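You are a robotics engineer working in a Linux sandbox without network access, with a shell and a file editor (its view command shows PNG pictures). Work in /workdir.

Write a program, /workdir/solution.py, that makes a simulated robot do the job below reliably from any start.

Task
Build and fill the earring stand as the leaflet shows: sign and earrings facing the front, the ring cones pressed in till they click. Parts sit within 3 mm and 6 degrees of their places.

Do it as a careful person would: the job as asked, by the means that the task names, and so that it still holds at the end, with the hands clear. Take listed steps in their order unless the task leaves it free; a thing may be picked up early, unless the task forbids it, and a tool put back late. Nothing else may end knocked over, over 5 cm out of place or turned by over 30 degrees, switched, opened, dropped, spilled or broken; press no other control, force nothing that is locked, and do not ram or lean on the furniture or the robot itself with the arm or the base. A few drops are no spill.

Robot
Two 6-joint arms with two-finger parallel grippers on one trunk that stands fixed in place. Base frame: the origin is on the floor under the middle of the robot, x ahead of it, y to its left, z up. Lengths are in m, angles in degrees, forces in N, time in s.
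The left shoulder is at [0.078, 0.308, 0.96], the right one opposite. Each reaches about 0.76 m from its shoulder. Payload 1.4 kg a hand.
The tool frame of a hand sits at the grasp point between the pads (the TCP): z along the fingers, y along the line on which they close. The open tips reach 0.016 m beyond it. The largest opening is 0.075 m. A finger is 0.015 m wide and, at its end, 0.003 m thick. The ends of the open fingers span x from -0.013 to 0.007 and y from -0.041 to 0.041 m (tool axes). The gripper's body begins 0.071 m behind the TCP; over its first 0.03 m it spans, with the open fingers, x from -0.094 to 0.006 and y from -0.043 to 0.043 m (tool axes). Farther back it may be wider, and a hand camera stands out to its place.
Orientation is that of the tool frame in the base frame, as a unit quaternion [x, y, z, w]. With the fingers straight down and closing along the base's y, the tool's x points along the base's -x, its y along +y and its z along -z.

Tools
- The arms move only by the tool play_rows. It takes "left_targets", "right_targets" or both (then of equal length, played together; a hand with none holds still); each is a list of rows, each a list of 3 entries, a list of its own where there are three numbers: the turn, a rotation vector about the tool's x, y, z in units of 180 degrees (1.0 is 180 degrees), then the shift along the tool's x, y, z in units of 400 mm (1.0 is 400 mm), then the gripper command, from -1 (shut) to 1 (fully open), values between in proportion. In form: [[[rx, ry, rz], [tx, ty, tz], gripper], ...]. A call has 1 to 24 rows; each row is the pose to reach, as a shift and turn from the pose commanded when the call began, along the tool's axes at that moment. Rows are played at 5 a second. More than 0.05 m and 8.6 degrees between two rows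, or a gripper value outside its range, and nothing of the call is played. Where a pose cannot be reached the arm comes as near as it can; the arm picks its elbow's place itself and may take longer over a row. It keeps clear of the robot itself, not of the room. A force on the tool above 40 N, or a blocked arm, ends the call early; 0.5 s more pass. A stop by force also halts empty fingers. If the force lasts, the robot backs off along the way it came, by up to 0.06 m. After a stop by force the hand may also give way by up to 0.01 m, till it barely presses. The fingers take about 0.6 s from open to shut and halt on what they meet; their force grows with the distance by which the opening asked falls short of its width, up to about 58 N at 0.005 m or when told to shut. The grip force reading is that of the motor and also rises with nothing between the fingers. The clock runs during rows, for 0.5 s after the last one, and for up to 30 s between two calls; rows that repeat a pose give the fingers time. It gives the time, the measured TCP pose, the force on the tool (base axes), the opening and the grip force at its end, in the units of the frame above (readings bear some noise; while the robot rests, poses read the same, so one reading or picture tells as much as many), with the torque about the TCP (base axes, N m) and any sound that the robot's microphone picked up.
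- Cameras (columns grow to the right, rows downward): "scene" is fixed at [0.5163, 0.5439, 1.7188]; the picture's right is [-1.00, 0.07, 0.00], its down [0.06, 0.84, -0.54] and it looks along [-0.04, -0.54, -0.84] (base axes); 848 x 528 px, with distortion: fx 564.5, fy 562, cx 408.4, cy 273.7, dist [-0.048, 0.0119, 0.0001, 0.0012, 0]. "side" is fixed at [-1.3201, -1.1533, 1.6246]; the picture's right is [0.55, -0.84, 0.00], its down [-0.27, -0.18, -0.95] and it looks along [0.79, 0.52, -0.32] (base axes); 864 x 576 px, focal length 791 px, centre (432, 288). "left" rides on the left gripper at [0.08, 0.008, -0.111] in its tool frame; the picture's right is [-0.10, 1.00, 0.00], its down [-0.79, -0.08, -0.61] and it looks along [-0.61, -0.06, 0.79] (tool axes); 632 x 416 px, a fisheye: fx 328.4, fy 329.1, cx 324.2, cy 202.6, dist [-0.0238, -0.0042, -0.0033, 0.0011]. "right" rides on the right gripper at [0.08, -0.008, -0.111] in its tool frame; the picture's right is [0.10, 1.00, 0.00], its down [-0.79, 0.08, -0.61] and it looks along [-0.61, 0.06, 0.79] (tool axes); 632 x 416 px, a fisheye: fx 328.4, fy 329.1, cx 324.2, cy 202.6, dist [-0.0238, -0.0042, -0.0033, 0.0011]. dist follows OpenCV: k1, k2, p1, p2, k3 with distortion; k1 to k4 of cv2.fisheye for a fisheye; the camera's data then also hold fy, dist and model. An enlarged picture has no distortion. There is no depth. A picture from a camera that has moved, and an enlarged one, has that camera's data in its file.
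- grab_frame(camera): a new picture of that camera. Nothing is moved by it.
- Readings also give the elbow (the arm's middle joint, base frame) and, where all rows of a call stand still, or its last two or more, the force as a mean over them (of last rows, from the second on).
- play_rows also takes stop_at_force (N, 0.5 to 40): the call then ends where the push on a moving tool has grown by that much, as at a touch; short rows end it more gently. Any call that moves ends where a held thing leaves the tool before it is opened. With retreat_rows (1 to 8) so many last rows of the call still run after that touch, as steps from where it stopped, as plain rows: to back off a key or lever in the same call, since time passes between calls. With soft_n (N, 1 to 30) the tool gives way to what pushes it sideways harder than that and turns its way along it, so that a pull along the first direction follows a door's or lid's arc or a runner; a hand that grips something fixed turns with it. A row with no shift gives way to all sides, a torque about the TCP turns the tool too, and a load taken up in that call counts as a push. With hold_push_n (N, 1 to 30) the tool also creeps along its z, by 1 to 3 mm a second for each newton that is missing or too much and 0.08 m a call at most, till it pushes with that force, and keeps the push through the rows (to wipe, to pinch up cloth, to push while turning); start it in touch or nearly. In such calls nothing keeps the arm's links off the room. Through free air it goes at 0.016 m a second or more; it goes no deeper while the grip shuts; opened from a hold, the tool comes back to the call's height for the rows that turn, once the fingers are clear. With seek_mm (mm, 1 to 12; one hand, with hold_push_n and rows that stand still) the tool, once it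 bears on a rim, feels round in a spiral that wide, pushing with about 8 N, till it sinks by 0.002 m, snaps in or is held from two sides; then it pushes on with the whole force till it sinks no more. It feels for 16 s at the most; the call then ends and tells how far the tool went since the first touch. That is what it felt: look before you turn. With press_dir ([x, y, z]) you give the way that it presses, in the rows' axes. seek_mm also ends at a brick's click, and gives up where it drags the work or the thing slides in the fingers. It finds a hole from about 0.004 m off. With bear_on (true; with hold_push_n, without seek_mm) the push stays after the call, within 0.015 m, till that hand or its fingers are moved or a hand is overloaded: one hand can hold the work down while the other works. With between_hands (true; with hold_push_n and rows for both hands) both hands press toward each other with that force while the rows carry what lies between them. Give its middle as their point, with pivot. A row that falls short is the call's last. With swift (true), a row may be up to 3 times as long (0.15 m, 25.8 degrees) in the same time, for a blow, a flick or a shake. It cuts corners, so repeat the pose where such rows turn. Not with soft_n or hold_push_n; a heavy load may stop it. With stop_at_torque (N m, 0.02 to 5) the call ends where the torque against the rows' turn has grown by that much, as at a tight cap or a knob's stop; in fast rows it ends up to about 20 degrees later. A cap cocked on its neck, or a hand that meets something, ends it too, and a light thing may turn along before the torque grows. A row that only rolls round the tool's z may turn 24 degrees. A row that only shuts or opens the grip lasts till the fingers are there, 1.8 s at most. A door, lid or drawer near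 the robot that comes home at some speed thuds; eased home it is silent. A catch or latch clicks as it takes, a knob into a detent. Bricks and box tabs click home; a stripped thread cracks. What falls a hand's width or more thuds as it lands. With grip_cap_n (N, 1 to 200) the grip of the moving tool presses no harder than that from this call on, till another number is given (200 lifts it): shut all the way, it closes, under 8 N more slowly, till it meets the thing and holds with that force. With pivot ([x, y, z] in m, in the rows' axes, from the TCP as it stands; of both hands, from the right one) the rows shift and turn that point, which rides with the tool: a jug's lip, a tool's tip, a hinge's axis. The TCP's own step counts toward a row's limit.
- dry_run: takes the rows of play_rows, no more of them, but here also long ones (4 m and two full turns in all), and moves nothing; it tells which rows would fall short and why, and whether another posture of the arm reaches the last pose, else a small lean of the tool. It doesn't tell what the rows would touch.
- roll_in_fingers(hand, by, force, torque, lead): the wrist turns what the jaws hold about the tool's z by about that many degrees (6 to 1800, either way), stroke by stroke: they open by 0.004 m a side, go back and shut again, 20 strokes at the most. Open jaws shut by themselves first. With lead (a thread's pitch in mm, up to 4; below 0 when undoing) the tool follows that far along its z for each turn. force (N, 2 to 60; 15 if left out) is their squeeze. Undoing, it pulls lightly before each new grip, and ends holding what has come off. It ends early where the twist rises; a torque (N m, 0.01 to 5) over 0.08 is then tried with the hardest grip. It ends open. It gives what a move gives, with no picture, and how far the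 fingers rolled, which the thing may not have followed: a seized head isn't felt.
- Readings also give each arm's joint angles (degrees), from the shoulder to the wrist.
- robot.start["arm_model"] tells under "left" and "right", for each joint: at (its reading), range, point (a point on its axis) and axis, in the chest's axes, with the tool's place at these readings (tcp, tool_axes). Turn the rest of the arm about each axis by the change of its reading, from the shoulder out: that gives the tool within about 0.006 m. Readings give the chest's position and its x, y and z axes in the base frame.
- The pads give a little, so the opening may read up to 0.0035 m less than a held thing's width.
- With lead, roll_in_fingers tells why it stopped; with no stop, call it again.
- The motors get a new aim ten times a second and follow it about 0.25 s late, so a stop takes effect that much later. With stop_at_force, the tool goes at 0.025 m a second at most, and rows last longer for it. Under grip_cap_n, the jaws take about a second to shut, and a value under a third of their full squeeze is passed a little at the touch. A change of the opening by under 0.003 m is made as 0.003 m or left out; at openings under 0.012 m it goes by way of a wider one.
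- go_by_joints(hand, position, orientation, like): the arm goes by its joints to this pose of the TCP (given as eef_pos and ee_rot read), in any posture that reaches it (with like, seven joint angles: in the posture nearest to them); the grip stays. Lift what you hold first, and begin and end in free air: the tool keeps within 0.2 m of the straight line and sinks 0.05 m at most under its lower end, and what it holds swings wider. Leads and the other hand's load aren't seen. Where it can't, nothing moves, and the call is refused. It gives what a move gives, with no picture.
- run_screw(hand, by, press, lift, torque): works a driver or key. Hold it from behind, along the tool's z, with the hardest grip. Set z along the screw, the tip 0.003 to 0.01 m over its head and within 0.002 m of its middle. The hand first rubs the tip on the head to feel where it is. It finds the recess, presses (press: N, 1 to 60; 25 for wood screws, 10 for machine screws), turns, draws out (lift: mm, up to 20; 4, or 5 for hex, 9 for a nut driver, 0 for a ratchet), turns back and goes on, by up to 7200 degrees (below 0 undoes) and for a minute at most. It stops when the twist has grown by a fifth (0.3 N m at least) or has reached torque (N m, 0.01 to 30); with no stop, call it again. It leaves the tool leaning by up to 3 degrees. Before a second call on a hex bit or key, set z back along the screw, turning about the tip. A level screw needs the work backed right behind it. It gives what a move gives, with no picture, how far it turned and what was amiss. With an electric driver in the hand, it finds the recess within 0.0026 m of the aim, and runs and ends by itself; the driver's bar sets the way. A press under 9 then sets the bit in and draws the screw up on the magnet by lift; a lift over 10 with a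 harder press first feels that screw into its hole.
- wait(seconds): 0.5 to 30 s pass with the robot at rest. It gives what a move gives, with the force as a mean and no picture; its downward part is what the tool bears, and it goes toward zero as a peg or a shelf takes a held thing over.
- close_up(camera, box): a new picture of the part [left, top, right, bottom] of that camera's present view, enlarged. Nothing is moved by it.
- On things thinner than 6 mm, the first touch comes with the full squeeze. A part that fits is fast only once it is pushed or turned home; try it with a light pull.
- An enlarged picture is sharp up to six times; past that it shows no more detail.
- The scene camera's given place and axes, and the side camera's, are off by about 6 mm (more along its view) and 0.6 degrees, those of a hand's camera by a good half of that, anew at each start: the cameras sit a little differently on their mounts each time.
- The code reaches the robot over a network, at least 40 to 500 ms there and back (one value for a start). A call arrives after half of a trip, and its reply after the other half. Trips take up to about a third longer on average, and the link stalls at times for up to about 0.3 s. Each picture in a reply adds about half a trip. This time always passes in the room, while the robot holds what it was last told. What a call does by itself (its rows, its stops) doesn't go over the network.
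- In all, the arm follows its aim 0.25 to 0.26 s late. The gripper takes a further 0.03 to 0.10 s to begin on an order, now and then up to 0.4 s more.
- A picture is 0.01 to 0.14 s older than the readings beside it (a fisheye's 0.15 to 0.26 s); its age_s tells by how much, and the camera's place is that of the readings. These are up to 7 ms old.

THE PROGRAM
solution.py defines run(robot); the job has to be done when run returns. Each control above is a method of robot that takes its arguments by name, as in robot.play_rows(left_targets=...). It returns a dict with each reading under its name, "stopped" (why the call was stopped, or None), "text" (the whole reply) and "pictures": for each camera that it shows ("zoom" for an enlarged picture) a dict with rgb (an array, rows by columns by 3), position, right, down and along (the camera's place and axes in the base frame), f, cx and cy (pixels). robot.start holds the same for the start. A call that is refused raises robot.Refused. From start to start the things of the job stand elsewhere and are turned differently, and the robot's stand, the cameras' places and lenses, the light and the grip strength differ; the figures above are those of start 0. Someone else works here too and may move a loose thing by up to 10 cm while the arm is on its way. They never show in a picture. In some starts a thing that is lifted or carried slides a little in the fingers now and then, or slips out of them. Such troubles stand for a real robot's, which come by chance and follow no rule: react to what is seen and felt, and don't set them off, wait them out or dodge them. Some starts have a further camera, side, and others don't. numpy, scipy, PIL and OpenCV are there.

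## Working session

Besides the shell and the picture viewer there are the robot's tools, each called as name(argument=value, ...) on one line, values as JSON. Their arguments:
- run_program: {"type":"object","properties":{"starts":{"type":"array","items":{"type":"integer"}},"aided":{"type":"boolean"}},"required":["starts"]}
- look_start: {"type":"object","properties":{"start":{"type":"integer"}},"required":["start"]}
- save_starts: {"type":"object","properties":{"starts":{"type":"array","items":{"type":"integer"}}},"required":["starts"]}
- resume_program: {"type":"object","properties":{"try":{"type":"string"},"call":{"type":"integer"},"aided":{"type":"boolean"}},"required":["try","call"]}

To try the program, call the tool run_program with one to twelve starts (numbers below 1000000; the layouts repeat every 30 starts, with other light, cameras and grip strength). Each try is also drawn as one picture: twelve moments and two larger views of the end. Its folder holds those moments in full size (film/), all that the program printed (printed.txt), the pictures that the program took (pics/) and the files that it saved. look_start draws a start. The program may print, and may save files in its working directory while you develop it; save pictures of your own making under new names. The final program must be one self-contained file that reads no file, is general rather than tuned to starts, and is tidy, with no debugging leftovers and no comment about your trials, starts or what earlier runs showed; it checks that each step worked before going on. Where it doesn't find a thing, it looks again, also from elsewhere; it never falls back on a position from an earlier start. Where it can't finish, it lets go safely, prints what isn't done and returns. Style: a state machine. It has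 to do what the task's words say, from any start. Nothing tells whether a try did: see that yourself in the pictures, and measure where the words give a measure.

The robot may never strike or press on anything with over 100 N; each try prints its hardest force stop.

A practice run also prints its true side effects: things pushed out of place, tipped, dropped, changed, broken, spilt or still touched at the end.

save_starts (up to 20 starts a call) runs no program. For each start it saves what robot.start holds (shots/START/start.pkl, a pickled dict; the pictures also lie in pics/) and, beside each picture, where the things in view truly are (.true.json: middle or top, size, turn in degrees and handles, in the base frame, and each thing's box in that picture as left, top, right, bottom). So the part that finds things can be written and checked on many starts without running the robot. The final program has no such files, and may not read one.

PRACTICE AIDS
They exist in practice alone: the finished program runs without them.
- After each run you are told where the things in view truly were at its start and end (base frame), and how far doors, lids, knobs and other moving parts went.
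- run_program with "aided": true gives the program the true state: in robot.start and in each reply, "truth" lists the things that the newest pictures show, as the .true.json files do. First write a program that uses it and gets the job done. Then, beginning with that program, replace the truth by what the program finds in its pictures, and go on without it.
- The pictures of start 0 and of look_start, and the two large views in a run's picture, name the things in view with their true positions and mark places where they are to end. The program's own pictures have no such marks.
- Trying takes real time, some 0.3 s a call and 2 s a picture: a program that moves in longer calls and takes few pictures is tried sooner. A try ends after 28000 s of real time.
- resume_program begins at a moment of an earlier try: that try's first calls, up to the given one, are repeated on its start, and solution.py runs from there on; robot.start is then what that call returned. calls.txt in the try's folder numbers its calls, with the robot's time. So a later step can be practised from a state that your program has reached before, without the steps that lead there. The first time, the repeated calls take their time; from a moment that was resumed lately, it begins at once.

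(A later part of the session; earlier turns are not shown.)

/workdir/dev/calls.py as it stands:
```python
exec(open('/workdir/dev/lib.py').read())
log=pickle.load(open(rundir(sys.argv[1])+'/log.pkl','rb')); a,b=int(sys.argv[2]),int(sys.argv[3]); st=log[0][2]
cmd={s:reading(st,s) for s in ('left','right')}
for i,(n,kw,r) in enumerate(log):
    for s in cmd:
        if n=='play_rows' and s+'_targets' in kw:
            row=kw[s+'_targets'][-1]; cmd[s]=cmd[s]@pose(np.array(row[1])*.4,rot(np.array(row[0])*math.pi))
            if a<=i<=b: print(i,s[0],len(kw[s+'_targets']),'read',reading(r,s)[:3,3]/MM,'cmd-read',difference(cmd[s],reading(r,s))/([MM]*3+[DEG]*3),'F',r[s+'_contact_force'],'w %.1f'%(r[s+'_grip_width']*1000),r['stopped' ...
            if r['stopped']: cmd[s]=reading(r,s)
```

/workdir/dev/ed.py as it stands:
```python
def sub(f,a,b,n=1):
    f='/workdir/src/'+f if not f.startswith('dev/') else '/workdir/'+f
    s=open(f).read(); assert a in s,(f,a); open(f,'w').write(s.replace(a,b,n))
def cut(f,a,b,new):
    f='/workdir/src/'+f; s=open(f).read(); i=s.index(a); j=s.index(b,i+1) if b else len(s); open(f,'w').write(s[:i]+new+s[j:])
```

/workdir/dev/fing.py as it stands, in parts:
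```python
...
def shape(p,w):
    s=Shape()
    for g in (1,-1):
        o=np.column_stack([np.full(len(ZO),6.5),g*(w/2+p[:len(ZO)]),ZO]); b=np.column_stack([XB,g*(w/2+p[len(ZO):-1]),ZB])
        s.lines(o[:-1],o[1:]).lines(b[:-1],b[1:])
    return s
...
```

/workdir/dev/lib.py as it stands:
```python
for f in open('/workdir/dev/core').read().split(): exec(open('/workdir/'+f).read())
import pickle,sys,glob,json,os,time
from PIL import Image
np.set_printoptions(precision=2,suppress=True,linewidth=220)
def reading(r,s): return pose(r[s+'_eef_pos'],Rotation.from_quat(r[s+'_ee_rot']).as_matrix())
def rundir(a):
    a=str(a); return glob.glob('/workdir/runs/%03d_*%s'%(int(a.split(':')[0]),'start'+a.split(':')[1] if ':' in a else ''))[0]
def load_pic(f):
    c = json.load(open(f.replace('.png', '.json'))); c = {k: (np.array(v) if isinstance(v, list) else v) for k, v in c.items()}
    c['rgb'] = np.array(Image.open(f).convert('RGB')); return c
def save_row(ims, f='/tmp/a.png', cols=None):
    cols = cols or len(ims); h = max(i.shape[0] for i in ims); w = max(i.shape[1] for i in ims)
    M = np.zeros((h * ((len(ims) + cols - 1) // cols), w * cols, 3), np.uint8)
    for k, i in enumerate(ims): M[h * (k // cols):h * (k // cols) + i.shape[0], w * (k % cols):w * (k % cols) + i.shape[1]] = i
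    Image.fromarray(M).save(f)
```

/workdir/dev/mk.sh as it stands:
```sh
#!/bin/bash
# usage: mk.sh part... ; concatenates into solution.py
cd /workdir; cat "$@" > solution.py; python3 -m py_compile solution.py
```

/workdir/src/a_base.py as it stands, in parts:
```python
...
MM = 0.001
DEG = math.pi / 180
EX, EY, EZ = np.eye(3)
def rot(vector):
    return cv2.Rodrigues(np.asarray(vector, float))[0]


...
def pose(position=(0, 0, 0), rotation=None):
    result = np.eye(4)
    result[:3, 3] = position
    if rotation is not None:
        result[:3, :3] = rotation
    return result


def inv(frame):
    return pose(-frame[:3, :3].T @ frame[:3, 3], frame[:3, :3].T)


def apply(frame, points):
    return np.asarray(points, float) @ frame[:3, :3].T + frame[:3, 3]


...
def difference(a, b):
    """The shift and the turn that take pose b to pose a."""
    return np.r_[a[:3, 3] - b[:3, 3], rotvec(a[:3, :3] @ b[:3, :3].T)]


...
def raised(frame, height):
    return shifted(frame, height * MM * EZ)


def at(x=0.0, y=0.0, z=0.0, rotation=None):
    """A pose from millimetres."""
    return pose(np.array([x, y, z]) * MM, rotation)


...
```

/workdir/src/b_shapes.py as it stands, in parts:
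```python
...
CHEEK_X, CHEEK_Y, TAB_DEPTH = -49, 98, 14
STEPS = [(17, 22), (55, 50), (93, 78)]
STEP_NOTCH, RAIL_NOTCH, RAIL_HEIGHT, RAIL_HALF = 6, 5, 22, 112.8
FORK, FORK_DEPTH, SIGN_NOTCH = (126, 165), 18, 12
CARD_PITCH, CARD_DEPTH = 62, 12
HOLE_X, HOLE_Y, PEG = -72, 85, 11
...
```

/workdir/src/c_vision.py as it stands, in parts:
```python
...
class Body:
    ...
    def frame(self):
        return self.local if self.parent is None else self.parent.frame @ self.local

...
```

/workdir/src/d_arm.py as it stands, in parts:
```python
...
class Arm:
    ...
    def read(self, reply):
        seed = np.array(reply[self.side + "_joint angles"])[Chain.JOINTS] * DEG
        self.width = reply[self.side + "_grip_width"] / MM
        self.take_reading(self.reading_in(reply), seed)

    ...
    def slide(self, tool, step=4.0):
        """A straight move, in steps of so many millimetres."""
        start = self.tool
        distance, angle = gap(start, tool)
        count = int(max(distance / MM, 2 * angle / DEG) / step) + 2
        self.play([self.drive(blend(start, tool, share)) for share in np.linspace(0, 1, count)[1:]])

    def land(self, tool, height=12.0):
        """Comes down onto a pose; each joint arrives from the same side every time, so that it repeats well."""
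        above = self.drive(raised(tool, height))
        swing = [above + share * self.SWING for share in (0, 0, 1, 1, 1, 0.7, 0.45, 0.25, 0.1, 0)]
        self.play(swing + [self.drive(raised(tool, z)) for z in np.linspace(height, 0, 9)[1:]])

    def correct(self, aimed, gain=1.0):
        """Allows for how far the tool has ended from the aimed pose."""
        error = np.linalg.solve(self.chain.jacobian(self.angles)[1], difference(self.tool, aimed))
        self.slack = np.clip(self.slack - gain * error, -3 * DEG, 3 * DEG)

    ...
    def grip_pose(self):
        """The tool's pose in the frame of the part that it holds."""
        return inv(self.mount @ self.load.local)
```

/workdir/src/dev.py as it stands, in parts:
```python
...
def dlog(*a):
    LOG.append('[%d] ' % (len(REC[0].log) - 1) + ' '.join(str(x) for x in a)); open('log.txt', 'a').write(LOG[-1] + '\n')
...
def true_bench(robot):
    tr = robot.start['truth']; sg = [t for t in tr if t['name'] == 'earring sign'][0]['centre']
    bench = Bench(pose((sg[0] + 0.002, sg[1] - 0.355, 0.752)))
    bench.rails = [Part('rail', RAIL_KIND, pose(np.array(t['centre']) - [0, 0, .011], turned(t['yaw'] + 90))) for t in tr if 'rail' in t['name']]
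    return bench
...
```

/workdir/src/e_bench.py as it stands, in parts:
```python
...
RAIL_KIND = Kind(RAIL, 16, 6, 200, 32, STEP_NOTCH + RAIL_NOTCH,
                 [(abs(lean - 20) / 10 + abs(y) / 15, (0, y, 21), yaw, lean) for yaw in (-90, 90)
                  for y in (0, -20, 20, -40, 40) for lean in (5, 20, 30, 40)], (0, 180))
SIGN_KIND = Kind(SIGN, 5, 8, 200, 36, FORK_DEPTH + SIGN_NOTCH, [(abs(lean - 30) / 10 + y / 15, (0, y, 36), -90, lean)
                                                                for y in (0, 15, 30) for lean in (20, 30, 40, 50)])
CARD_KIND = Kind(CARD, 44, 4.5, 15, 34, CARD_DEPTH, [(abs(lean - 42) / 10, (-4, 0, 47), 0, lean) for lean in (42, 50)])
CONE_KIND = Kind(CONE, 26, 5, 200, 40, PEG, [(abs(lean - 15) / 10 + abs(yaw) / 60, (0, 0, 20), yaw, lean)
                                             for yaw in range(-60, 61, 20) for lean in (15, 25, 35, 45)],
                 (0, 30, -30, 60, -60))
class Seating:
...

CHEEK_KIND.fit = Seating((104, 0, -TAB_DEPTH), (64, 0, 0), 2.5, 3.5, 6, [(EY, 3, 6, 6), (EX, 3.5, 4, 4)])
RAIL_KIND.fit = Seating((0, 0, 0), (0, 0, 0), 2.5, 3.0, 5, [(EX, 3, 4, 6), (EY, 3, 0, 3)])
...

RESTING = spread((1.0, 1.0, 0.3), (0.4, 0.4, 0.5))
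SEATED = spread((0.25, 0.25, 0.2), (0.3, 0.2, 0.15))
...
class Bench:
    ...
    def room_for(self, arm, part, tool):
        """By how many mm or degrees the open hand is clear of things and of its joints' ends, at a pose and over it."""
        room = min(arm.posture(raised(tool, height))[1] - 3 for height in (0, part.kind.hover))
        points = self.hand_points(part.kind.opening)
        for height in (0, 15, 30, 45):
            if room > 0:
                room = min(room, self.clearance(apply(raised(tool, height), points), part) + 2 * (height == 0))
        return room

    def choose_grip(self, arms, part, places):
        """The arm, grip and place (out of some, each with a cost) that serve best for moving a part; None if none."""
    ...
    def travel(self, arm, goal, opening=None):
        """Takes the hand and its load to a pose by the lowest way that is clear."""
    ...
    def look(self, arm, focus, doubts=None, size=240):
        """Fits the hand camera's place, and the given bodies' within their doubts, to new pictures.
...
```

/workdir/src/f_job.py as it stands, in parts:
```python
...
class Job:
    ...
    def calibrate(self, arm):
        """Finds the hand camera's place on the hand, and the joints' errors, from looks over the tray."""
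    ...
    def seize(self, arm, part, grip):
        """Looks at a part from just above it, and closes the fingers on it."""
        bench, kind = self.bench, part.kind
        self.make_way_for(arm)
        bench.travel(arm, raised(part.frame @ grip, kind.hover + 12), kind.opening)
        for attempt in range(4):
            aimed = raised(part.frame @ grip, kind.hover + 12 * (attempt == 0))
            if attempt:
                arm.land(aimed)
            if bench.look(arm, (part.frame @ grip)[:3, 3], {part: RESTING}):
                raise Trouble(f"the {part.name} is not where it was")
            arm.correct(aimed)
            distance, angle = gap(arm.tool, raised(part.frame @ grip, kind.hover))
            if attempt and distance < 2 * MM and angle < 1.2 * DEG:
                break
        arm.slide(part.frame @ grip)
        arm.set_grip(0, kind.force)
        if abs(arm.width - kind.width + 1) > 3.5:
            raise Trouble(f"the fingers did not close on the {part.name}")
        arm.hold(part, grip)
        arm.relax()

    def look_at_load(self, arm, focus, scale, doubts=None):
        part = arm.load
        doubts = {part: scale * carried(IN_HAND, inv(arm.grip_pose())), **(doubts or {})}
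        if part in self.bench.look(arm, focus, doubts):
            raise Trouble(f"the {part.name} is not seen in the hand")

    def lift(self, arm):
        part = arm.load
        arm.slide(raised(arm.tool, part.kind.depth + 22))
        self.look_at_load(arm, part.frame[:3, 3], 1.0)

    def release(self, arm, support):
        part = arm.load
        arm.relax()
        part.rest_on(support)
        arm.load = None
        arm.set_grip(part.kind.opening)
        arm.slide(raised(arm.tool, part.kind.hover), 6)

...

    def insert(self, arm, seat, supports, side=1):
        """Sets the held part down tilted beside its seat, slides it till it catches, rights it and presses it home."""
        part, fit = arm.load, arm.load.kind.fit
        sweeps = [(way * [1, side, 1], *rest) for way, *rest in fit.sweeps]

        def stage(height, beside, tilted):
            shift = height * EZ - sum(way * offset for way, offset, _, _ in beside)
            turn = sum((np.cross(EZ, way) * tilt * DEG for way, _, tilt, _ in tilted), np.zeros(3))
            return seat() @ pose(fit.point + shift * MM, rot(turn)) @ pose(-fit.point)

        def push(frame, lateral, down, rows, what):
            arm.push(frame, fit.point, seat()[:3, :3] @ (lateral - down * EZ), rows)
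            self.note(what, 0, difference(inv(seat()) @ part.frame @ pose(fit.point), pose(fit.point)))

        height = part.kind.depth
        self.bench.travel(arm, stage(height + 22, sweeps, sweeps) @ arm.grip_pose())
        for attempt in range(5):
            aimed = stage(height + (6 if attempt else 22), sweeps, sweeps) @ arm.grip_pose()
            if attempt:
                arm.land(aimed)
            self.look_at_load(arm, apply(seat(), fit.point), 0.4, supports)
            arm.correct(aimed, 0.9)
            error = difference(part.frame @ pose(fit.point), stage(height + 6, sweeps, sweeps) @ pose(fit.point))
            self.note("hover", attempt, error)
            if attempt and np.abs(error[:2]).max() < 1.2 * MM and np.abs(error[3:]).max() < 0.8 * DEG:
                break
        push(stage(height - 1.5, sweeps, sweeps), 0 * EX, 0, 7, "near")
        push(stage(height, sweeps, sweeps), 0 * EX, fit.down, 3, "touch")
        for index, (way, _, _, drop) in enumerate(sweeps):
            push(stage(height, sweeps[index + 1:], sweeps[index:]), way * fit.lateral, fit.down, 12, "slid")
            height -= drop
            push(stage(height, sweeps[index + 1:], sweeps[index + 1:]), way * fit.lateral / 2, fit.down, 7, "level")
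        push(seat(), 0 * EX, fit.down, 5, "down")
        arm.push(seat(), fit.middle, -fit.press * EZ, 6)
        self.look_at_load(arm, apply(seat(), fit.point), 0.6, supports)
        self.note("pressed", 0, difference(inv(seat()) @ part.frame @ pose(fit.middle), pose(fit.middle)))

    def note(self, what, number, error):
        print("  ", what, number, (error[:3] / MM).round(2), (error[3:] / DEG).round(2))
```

```bash
cd /workdir; python3 - <<'E'
exec(open('/workdir/dev/ed.py').read())
cut('e_bench.py','CHEEK_KIND.fit','RESTING =','''CHEEK_KIND.fit = Seating((104, 0, -TAB_DEPTH), (64, 0, 0), 2.5, 3.0, 5, [(EY, 3, 0, 6, 6), (EX, 3.5, 0, 4, 6)])
RAIL_KIND.fit = Seating((0, 0, 0), (0, 0, 0), 3.5, 3.0, 5, [(EX, 3, 0, 4, 6), (EY, 3, 7, 0, 5)])
SIGN_KIND.fit = Seating((0, 0, 0), (0, 0, 0), 2.5, 2.5, 4, [(-EX, 3, 0, 7, 18), (EY, 3, 12, 0, 8)])
CARD_KIND.fit = Seating((0, 0, 0), (0, 0, 0), 1.5, 1.5, 2.5, [(EX, 3, 0, 8, 6)])
CONE_KIND.fit = Seating((0, 0, -PEG), (0, 0, 0), 2.5, 3.0, 20, [(EX, 3, 0, 8, 3)])

''')
sub('e_bench.py','for y in (0, 15, 30) for lean in (20, 30, 40, 50)]','for y in (0, 15, 30, 45) for lean in (30, 40, 50, 56)]')
sub('e_bench.py','for height in (0, part.kind.hover))','for height in (0, max(part.kind.hover, part.kind.depth + 20)))')
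cut('f_job.py','    def insert(','    def note(','''    def insert(self, arm, seat, supports, side=1):
        """Sets the held part down tilted beside its seat, slides it till it catches, rights it and presses it home."""
        part, fit = arm.load, arm.load.kind.fit
        sweeps = [(way * [1, side, 1], *rest) for way, *rest in fit.sweeps]
        out = []

        def stage(shift, beside, tilted):
            shift = shift - sum(way * offset for way, offset, *_ in beside)
            turn = sum((np.cross(EZ, way) * tilt * DEG for way, _, _, tilt, _ in tilted), np.zeros(3))
            return seat() @ pose(fit.point + shift * MM, rot(turn)) @ pose(-fit.point)

        def push(frame, lateral, down, rows, what):
            arm.push(frame, fit.point, seat()[:3, :3] @ (lateral - down * EZ), rows)
            out.append(what + str((difference(inv(seat()) @ part.frame @ pose(fit.point), pose(fit.point))[:3] / MM).round(1)))

        height = part.kind.depth
        self.bench.travel(arm, stage((height + 18) * EZ, sweeps, sweeps) @ arm.grip_pose())
        self.look_at_load(arm, apply(seat(), fit.point), 0.4, supports)
        for attempt in range(4):
            aimed = stage((height + 5) * EZ, sweeps, sweeps) @ arm.grip_pose()
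            arm.land(aimed)
            self.look_at_load(arm, apply(seat(), fit.point), 0.4, supports)
            arm.correct(aimed, 0.9)
            error = difference(part.frame @ pose(fit.point), stage((height + 5) * EZ, sweeps, sweeps) @ pose(fit.point))
            out.append('h' + str((error[:3] / MM).round(1)))
            if np.abs(error[:2]).max() < 1.2 * MM and np.abs(error[3:]).max() < 0.8 * DEG:
                break
        push(stage((height - 2) * EZ, sweeps, sweeps), 0 * EX, 0, 7, "\\n     near")
        push(stage(height * EZ, sweeps, sweeps), 0 * EX, fit.down, 3, "touch")
        for index, (way, _, beyond, _, drop) in enumerate(sweeps):
            push(stage(height * EZ + beyond * way, sweeps[index + 1:], sweeps[index:]), way * fit.lateral, fit.down, 12 + beyond, "slid")
            height -= drop
            push(stage(height * EZ + 0.6 * beyond * way, sweeps[index + 1:], sweeps[index + 1:]), way * fit.lateral / 2, fit.down, 7, "level")
        push(seat(), 0 * EX, fit.down, 5, "down")
        arm.push(seat(), fit.middle, -fit.press * EZ, 6)
        if fit.press > 10: dlog(arm.heard[-400:])
        arm.push(part.frame, fit.middle, -0.5 * EZ, 3)
        self.look_at_load(arm, apply(seat(), fit.point), 0.6, supports)
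        dlog('  ', ' '.join(out))
        self.note("pressed", 0, difference(inv(seat()) @ part.frame @ pose(fit.middle), pose(fit.middle)))

''')
sub('f_job.py','''            arm.correct(aimed)
            distance''','''            arm.correct(aimed, 0.9 * (attempt > 0))
            distance''')
E
cat >> src/dev.py <<'E'
def true_near(part):
    tr=[r for n,k,r in REC[0].log if 'truth' in r][-1]['truth']; c=apply(part.frame,np.mean(part.shape.bounds,0))
    if not tr: return None
    t=min(tr,key=lambda t:np.linalg.norm(np.array(t['centre'])-c)); return t['name'],t['centre'],t['yaw'],t.get('tilt')
E
cat > dev/e10.py <<'E'
def experiment(robot):
    job=Job(robot); b=job.bench=true_bench(robot)
    for arm in job.arms[::-1]: job.calibrate(arm)
    def do(part,seat,sup,trials=1,arms=None):
        got=b.choose_grip(arms or job.arms,part,[(0,seat())])
        if got is None: dlog('NO GRIP',part.name); return
        arm,grip,_=got; dlog('=====',part.name,arm.side,grip[:3,3]/MM,grip[:3,2])
        job.seize(arm,part,grip); job.lift(arm)
        for t in range(trials):
            if t: arm.slide(raised(arm.tool,part.kind.depth+15))
            job.insert(arm,seat,sup,(-1)**t); dlog('     true',true_near(part))
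        job.release(arm,b.base); part.local=inv(b.base.frame)@seat()
        b.look(arm,part.frame[:3,3],{part:RESTING,b.base:RESTING*.4}); job.note('final',0,difference(part.frame,seat())); dlog('     true',true_near(part)); part.local=inv(b.base.frame)@seat()
    for cheek,side in zip(b.cheeks,(-1,1)): do(cheek,lambda: b.base.frame@at(CHEEK_X,side*CHEEK_Y),{b.base:RESTING*.5})
    def span(x,z): return b.base.frame@at(CHEEK_X+x,0,z)
    sup={b.base:RESTING*.5,**{c:SEATED for c in b.cheeks}}
    rails=[b.rails[i] for i in (1,2,0)]
    for rail,(x,z),arms in zip(rails,STEPS[::-1],(None,job.arms[1:],job.arms[:1])): do(rail,lambda: span(x,z-STEP_NOTCH-RAIL_NOTCH),sup,2,arms)
    do(b.sign,lambda: span(FORK[0],FORK[1]-FORK_DEPTH-SIGN_NOTCH),sup,2)
    for k,card in enumerate(b.cards[:3]): do(card,lambda: rails[k].frame@at(0,(k-1)*CARD_PITCH,RAIL_HEIGHT-CARD_DEPTH),{b.base:RESTING*.5,rails[k]:SEATED},2)
    for cone,side in zip(b.cones,(-1,1)): do(cone,lambda: b.base.frame@at(HOLE_X,side*HOLE_Y),{b.base:RESTING*.5})
E
dev/mk.sh $(cat dev/core) src/dev.py dev/e10.py
```

```text
(no output)
```

run_program(starts=[4], aided=true)

```text
start 4: the program ran to its end; ended at 1250 s after 566 calls; force stops 0; side effects: stand cone is still touched; picture: runs/019_start4/film.png
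truly, at the start (base frame, m): stepped cheek middle [0.438, 0.14, 0.843], turned -90.0 degrees; stepped cheek middle [0.438, 0.195, 0.843], turned -90.0 degrees; slotted card rail middle [0.225, 0.243, 0.763], turned 74.0 degrees; slotted card rail middle [0.275, -0.05, 0.763], turned -90.0 degrees; slotted card rail middle [0.279, -0.337, 0.763], turned 85.0 degrees; earring sign middle [0.425, 0.305, 0.777], turned 0.0 degrees; red earring card middle [0.372, -0.389, 0.783], turned -90.0 degrees; blue earring card middle [0.372, -0.317, 0.783], turned -90.0 degrees; green earring card middle [0.372, -0.245, 0.783], turned -90.0 degrees; green earring card middle [0.427, -0.245, 0.783], turned -90.0 degrees; red earring card middle [0.427, -0.389, 0.783], turned -90.0 degrees; blue earring card middle [0.427, -0.317, 0.783], turned -90.0 degrees; blue earring card middle [0.482, -0.317, 0.783], turned -90.0 degrees; green earring card middle [0.482, -0.245, 0.783], turned -90.0 degrees; red earring card middle [0.482, -0.389, 0.783], turned -90.0 degrees; ring cone middle [0.405, 0.25, 0.787], turned -90.0 degrees
truly, at the end (base frame, m): stepped cheek middle [0.449, -0.148, 0.847], turned -90.0 degrees; stepped cheek middle [0.449, 0.048, 0.847], turned -90.0 degrees; slotted card rail middle [0.397, -0.05, 0.794], turned 90.0 degrees; slotted card rail middle [0.473, -0.05, 0.85], turned -90.0 degrees; slotted card rail middle [0.435, -0.051, 0.822], turned -90.0 degrees; earring sign middle [0.505, -0.05, 0.928], turned -90.0 degrees; red earring card middle [0.469, -0.113, 0.878], turned -90.0 degrees; blue earring card middle [0.431, -0.051, 0.85], turned -90.0 degrees; green earring card middle [0.393, 0.011, 0.822], turned -90.0 degrees; green earring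 card middle [0.427, -0.245, 0.783], turned -90.0 degrees; red earring card middle [0.427, -0.389, 0.783], turned -90.0 degrees; blue earring card middle [0.427, -0.317, 0.783], turned -90.0 degrees; blue earring card middle [0.482, -0.317, 0.783], turned -90.0 degrees; green earring card middle [0.482, -0.245, 0.783], turned -90.0 degrees; red earring card middle [0.482, -0.389, 0.783], turned -90.0 degrees; ring cone middle [0.356, -0.135, 0.792], turned -89.0 degrees
ue',true_near(part))
    ~~~~~~~~~~^^^^^^^^^^^^^^^^^^^^^^
  File "solution.py", line 1087, in insert
    arm.push(seat(), fit.middle, -fit.press * EZ, 6)
    ~~~~~~~~^^^^^^^^^^^^^^^^^^^^^^^^^^^^^^^^^^^^^^^^
  File "solution.py", line 770, in push
    self.play(list(np.linspace(self.command, command, rows + 1)[1:]) + [command])
    ~~~~~~~~~^^^^^^^^^^^^^^^^^^^^^^^^^^^^^^^^^^^^^^^^^^^^^^^^^^^^^^^^^^^^^^^^^^^^
  File "solution.py", line 741, in play
    raise Trouble(f"the {self.side} arm fell short: {reply['stopped'] or 'out of reach'}")
<run_path>.Trouble: the left arm fell short: out of reach
```

```bash
cd /workdir; grep -v ' look' runs/019_start4/log.txt | cut -c1-260 | sed 's/  */ /g' 
```

```text
[15] ===== cheek right [64. 0. 36.] [ 0.85 0. -0.53]
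[53] h[-2.4 -0.2 -2.9] h[-0.6 -0.9 -0.6] 
 near[-1.9 -3.2 14.1] touch[-1.7 -2.6 13.4] slid[-8.3 4.3 7.4] level[-4.9 1.7 6.4] slid[ 3.2 -1.4 7.1] level[1.9 0.3 1.3] down[1.6 1. 0.1]
[53] pressed 0 [ 2.48 -0.5 1.34] [ 0.34 0.59 -0.09]
[53] true ('stepped cheek', [0.45, -0.149, 0.849], -90.0, 1)
[58] final 0 [ 0.87 -0.19 -0.03] [-0.14 -0.33 -0.12]
[58] true ('stepped cheek', [0.448, -0.148, 0.847], -90.0, 0)
[58] ===== cheek left [64. 0. 36.] [ 0.67 0. -0.74]
[94] h[-2.2 -0.3 -1.6] h[ 0.4 0.6 -0.6] 
 near[-4.2 -1.6 14.6] touch[-10.2 -0.3 7.2] slid[-10. 2.5 6.2] level[-9.5 2.3 6.7] slid[1.9 2.2 5.4] level[1.2 1. 2.1] down[0.4 0.3 1.6]
[94] pressed 0 [1.44 0.38 2.37] [-0.44 -0.44 0.33]
[94] true ('stepped cheek', [0.45, 0.049, 0.848], -90.0, 1)
[99] final 0 [0.11 0.12 0.12] [-3.37 -0.45 0.31]
[99] true ('stepped cheek', [0.448, 0.053, 0.848], -90.0, 4)
[99] ===== rail right [ 0. 0. 21.] [ 0. 0.5 -0.87]
[133] h[-0.7 -0.4 -3.1] 
 near[-3.7 -1.6 9.7] touch[-3.4 -0.8 7.8] slid[ 6. -2.8 4.7] level[ 0.9 -2.5 1.7] slid[-1.6 8.3 0.5] level[-0.8 5.7 -0.7] down[ 0.1 -1.1 -0.8]
[133] pressed 0 [ 0.57 -0.64 0.11] [ 0.15 -0.67 -0. ]
[133] true ('slotted card rail', [0.472, -0.05, 0.85], -90.0, 0)
[151] h[-0.4 0.5 0.7] 
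 near[-3.3 2.2 10.6] touch[-3.5 0.9 9.1] slid[5.8 1.1 2.6] level[ 0.2 -0.4 -0.2] slid[ 0.2 -10.5 -0.9] level[ 0.3 -8.4 -1.1] down[-1.1 -4.4 -0.9]
[151] pressed 0 [ 0.68 -4.19 0.52] [-0.12 -0.57 -0.05]
[151] true ('slotted card rail', [0.472, -0.054, 0.85], -90.0, 0)
[156] final 0 [ 0.13 -1.22 -0.27] [ 0.07 -0.04 -0.2 ]
[156] true ('slotted card rail', [0.472, -0.05, 0.85], -90.0, 0)
[156] ===== rail right [ 0. 0. 21.] [ 0. 0.34 -0.94]
[195] h[ 2.4 -2.2 -1.2] h[1.3 0.1 0.5] h[-0.8 0.3 0.2] 
 near[-3.7 -1.5 10.2] touch[-3. -3.8 9.9] slid[ 0.6 -5.5 5.1] level[ 0.4 -5.6 4.3] slid[-1.8 7.9 4.2] level[-1.6 5.5 -0.4] down[-0.7 0.1 -0.7]
[195] pressed 0 [-0.1 -0.01 0.08] [-0.04 -0.32 -0.17]
[195] true ('slotted card rail', [0.434, -0.05, 0.822], -90.0, 0)
[213] h[ 1.1 -0.5 0. ] 
 near[-3.6 2.1 10.2] touch[-4.6 3. 9.9] slid[0.9 1.1 5.3] level[0.4 0.5 4.4] slid[-0.9 -7.7 -0.4] level[-0.4 -6. -0.7] down[-1.5 -2.3 -0.7]
[213] pressed 0 [-0.22 -0.63 0.17] [-0.04 -0.38 0.04]
[213] true ('slotted card rail', [0.433, -0.051, 0.822], -90.0, 0)
[218] final 0 [-0.4 -0.64 -0.05] [-0.12 -0.04 0. ]
[218] true ('slotted card rail', [0.433, -0.051, 0.822], -90.0, 0)
[218] ===== rail left [ 0. 20. 21.] [ 0. -0.34 -0.94]
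[253] h[-0.6 0.1 0.5] 
 near[-2.5 -2.2 10.4] touch[-2.7 -2.2 9.8] slid[2.5 2.5 4.4] level[2.1 1.3 3.8] slid[1. 5.6 3.9] level[1.3 3.8 3.7] down[1. 1.5 3.2]
[253] pressed 0 [1.1 0.61 3.01] [ 1.44 -0.45 -0.51]
[253] true ('slotted card rail', [0.397, -0.049, 0.797], 90.0, 2)
[274] h[ 1.3 -0.2 1.8] h[ 0.3 0.3 -0.5] 
 near[-3.4 3. 10.3] touch[-3.7 3.7 9.6] slid[1. 7. 4.5] level[0.3 6. 3.9] slid[-2.8 -4.6 0. ] level[-3. -3.4 -0.6] down[-1.3 -0.1 -0.5]
[274] pressed 0 [0.11 0.06 0.03] [-0.2 0.44 0.17]
[274] true ('slotted card rail', [0.396, -0.05, 0.794], 90.0, 0)
[279] final 0 [ 0.41 -0.35 -0.08] [-0.2 -0.4 0.32]
[279] true ('slotted card rail', [0.396, -0.05, 0.794], 90.0, 0)
[279] ===== sign left [ 0. 45. 36.] [ 0. -0.83 -0.56]
[314] h[-1.8 -0.8 -0.9] h[ 0. 0.8 -3.8] 
 near[ 3.6 -1.7 29.6] touch[ 2.3 -1. 28.4] slid[-17.2 -0.1 18.6] level[-16.3 -3.9 16.7] slid[-5.4 17.1 15.6] level[-2.4 14.3 16.1] down[-1.3 1.6 17.6]
[314] pressed 0 [ 0.15 0.77 17.8 ] [ 0.12 -0.58 0.14]
[314] true ('earring sign', [0.504, -0.049, 0.945], -90.0, 1)
[333] h[-0.2 0.1 1.8] 
 near[ 3.7 3.7 29.9] touch[ 2.9 5.2 28.9] slid[-10.1 7.4 17.7] level[-2.7 3.4 11.5] slid[ -2.8 -12.6 7.1] level[-1. -9.5 -0.5] down[-0.5 -0.5 -0.8]
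[333] pressed 0 [0.9 0.22 0.37] [-0.28 -0.44 0.11]
[333] true ('earring sign', [0.504, -0.049, 0.928], -90.0, 0)
[338] final 0 [ 0.74 0.72 -0.21] [ 0.1 -0.02 -0.04]
[338] true ('earring sign', [0.505, -0.05, 0.928], -90.0, 0)
[338] ===== card right [-4. 0. 47.] [ 0.67 0. -0.74]
[374] h[-1.2 0.6 1.1] h[ 0.3 0.3 -1. ] 
 near[-2.9 -0.9 12.4] touch[-3.1 -0.9 12.2] slid[ 1.6 -1.4 9.1] level[ 0.9 -1.8 1.8] down[ 0.8 -1. 1.2]
[374] pressed 0 [-0.26 -0.39 1.28] [ 0.32 -0.8 0.49]
[374] true ('red earring card', [0.469, -0.113, 0.878], -89.0, 2)
[390] h[-0.3 -1.1 0.2] 
 near[-0.9 0. 11.3] touch[-1.7 0.3 9.2] slid[ 1.4 -1.2 7.6] level[ 0.7 -0.8 2. ] down[0.6 0.4 1.3]
[390] pressed 0 [ 0.06 -0.51 1.22] [ 0.07 -0.13 0.51]
[390] true ('red earring card', [0.47, -0.113, 0.878], -89.0, 1)
[395] final 0 [ 0.48 -0.56 0.96] [-0.02 0.28 0.15]
[395] true ('red earring card', [0.469, -0.113, 0.878], -89.0, 1)
[395] ===== card right [-4. 0. 47.] [ 0.67 0. -0.74]
[425] h[-2.7 1.6 0.8] h[ 0.8 -0. 1.9] 
 near[-0.7 1.1 10.3] touch[-1. 0.4 8.1] slid[ 1.9 -0.9 8. ] level[ 0.5 -0. 1.6] down[0.6 0.3 1.1]
[425] pressed 0 [ 0.42 -0.46 1.26] [-0.07 -0.33 0.28]
[425] true ('blue earring card', [0.432, -0.051, 0.85], -90.0, 1)
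[441] h[ 0.8 -0.3 -1.2] 
 near[-1.8 0.3 12.2] touch[-2.1 0.4 11.9] slid[ 2. -0.6 8.3] level[0.6 0.7 1.9] down[ 1.5 -0.3 1.1]
[441] pressed 0 [ 0.71 -0.53 1.28] [-0.02 0.03 0.16]
[441] true ('blue earring card', [0.432, -0.051, 0.85], -90.0, 1)
[446] final 0 [-0.17 -0.33 0.86] [0.03 0.15 0.08]
[446] true ('blue earring card', [0.431, -0.051, 0.85], -90.0, 4)
[446] ===== card right [-4. 0. 47.] [ 0.67 0. -0.74]
[476] h[-2.1 0.9 1. ] h[ 0.5 -0.4 0.3] 
 near[-1.9 -0.1 12.3] touch[-1.8 -0.4 12. ] slid[ 1.8 -1.6 8.4] level[0.6 0. 1.7] down[0.5 0. 0.8]
[476] pressed 0 [ 0.32 -0.59 1.44] [ 0.31 -0.23 0.25]
[476] true ('green earring card', [0.394, 0.011, 0.822], -90.0, 2)
[492] h[ 0.4 -0.4 -0.2] 
 near[-2.1 -0.2 12.2] touch[-2.4 0.1 11.9] slid[ 1.5 -1.6 9.3] level[ 0.6 -0. 1.8] down[0.5 0.2 1.3]
[492] pressed 0 [ 0.56 -0.39 1.28] [-0.17 -0.09 0.55]
[492] true ('green earring card', [0.394, 0.011, 0.822], -90.0, 2)
[497] final 0 [-0.49 -0.44 0.87] [0.08 0.13 0.13]
[497] true ('green earring card', [0.393, 0.011, 0.822], -90.0, 4)
[497] ===== ring cone left [ 0. 0. 20.] [ 0.4 -0.14 -0.91]
[533] .2, -0.4, 0.1]
right_wrist_torque: [0.0, 0.0, 0.0]
right_grip_width: 0.0525
right_gripper_force: 0.1
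right_joint angles: [-45.8, -16.4, 0.0, 113.3, 74.6, 83.0, -44.2]
right_elbow: [0.0221, -0.2609, 1.2129]
left joints allow a turn about the tool's z of: [150.0, -80.0]
chest position: [-0.0001, 0.0002, 0.9601]
chest axes: [[1.0, 0.0, 0.0002], [0.0, 1.0, -0.0001], [-0.0002, 0.0001, 1.0]]
heard: snap
[536] h[-2. 0.2 0.8] h[ 1.9 1.3 -0.2] h[ 0.3 -1.1 0.2] 
 near[-3.4 1. 9.8] touch[-3.9 1. 9.3] slid[2.9 2.4 9. ] level[2.2 1.7 8.4] down[-0.3 -0.1 0.3]
[536] pressed 0 [-0.1 -0.2 -0.72] [-0.36 0.05 -0.48]
[536] true ('ring cone', [0.356, -0.135, 0.792], -89.0, 0)
[541] final 0 [-0.94 0.54 -0.23] [-0.28 0.05 0. ]
[541] true ('ring cone', [0.356, -0.135, 0.792], -89.0, 0)
[541] ===== ring cone left [ 0. 0. 20.] [ 0.57 0. -0.82]
[566] Traceback (most recent call last):
 File "solution.py", line 1150, in run
 try: experiment(robot)
 ~~~~~~~~~~^^^^^^^
 File "solution.py", line 1177, in experiment
 for cone,side in zip(b.cones,(-1,1)): do(cone,lambda: b.base.frame@at(HOLE_X,side*HOLE_Y),{b.base:RESTING*.5})
 ~~^^^^^^^^^^^^^^^^^^^^^^^^^^^^^^^^^^^^^^^^^^^^^^^^^^^^^^^^^^^^^^^^^^^^^^
 File "solution.py", line 1167, in do
 job.insert(arm,seat,sup,(-1)**t); dlog(' true',true_near(part))
 ~~~~~~~~~~^^^^^^^^^^^^^^^^^^^^^^
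 File "solution.py", line 1087, in insert
 arm.push(seat(), fit.middle, -fit.press * EZ, 6)
 ~~~~~~~~^^^^^^^^^^^^^^^^^^^^^^^^^^^^^^^^^^^^^^^^
 File "solution.py", line 770, in push
 self.play(list(np.linspace(self.command, command, rows + 1)[1:]) + [command])
 ~~~~~~~~~^^^^^^^^^^^^^^^^^^^^^^^^^^^^^^^^^^^^^^^^^^^^^^^^^^^^^^^^^^^^^^^^^^^^
 File "solution.py", line 741, in play
 raise Trouble(f"the {self.side} arm fell short: {reply['stopped'] or 'out of reach'}")
<run_path>.Trouble: the left arm fell short: out of reach
```

```bash
cd /workdir; python3 dev/calls.py 19 528 534 | cut -c1-330;  python3 dev/calls.py 19 560 566 | cut -c1-400; python3 - <<'E'
exec(open('/workdir/dev/lib.py').read())
log=pickle.load(open(rundir(19)+'/log.pkl','rb'))
print(log[566][2]['left_joint angles'],log[565][2]['left_joint angles'], log[0][2]['arm_model']['left']['range'])
print([(i,r.get('heard')) for i,(n,k,r) in enumerate(log) if 'heard' in r['text']])
E
```

```text
528 l 8 read [ 355.3 -140.3  809.1] cmd-read [ 0.65  1.04 -3.63 -0.04 -0.01  0.07] F [0.4, -1.8, 2.4] w 24.3  
529 l 4 read [ 354.8 -140.2  808.6] cmd-read [ -2.61   6.64 -11.73   1.63   0.93  -0.07] F [0.9, -1.3, 3.9] w 24.3  
530 l 13 read [ 361.4 -138.9  808.3] cmd-read [15.67  3.96 -5.83  0.36 -2.54  1.25] F [-1.7, -1.5, 2.8] w 24.3  
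531 l 8 read [ 356.  -139.7  807.9] cmd-read [  3.17   6.35 -11.2    1.48  -0.65   0.61] F [-3.0, 2.4, 4.0] w 24.3  
532 l 6 read [ 353.7 -141.5  799.7] cmd-read [ -4.91   8.99 -14.42   2.04   1.04   0.05] F [1.2, -1.4, 4.5] w 24.3  
533 l 7 read [ 348.9 -140.5  794.6] cmd-read [-39.45  61.19 -77.77  13.24   9.57  -0.16] F [-0.9, 0.4, 19.2] w 24.3  ['heard: snap']
534 l 4 read [ 352.5 -142.7  799.1] cmd-read [-4.29  5.79 -9.55  1.07  1.36 -0.24] F [-1.0, 0.6, 2.0] w 24.2  
561 l 8 read [354.8  30.3 806.1] cmd-read [-0.31  1.46 -3.79  0.29  0.39 -0.34] F [-0.3, -0.3, 2.0] w 24.3  
562 l 4 read [354.4  30.1 805.8] cmd-read [-5.87  6.31 -8.42  1.23  1.6  -0.13] F [-0.1, 0.4, 3.3] w 24.3  
563 l 13 read [360.   31.  804.3] cmd-read [11.22  0.23  1.64 -0.22 -2.18  0.8 ] F [-2.1, 0.4, 3.0] w 24.3  
564 l 8 read [354.6  29.7 797.8] cmd-read [ 0.42  5.59  0.35  1.27 -0.61  0.43] F [0.6, 0.3, -1.3] w 24.3  
565 l 6 read [354.3  29.7 797. ] cmd-read [ -8.01   8.3  -11.46   1.91   1.84  -0.22] F [-0.2, -1.6, 4.1] w 24.3  
566 l 7 read [350.6  29.4 793.5] cmd-read [-57.54  50.84 -52.81  10.09  13.94  -1.01] F [-0.4, -0.6, 13.4] w 24.3  ["left hand out of reach, approached as far as the arm can: row 5 (row 5: the arm would meet the robot's body; short by 0.009 m and 2.0 degrees)", 'heard: snap']
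[49.8, 27.5, 0.0, 119.4, 8.3, 115.8, 39.7] [49.6, 27.2, 0.0, 119.0, 8.5, 116.5, 39.8] [[-148.0, 173.0], [-88.0, 118.0], [0.0, 0.0], [2.0, 175.0], [-88.0, 88.0], [2.0, 178.0], [-118.0, 118.0]]
[(533, 'snap'), (566, 'snap')]
```

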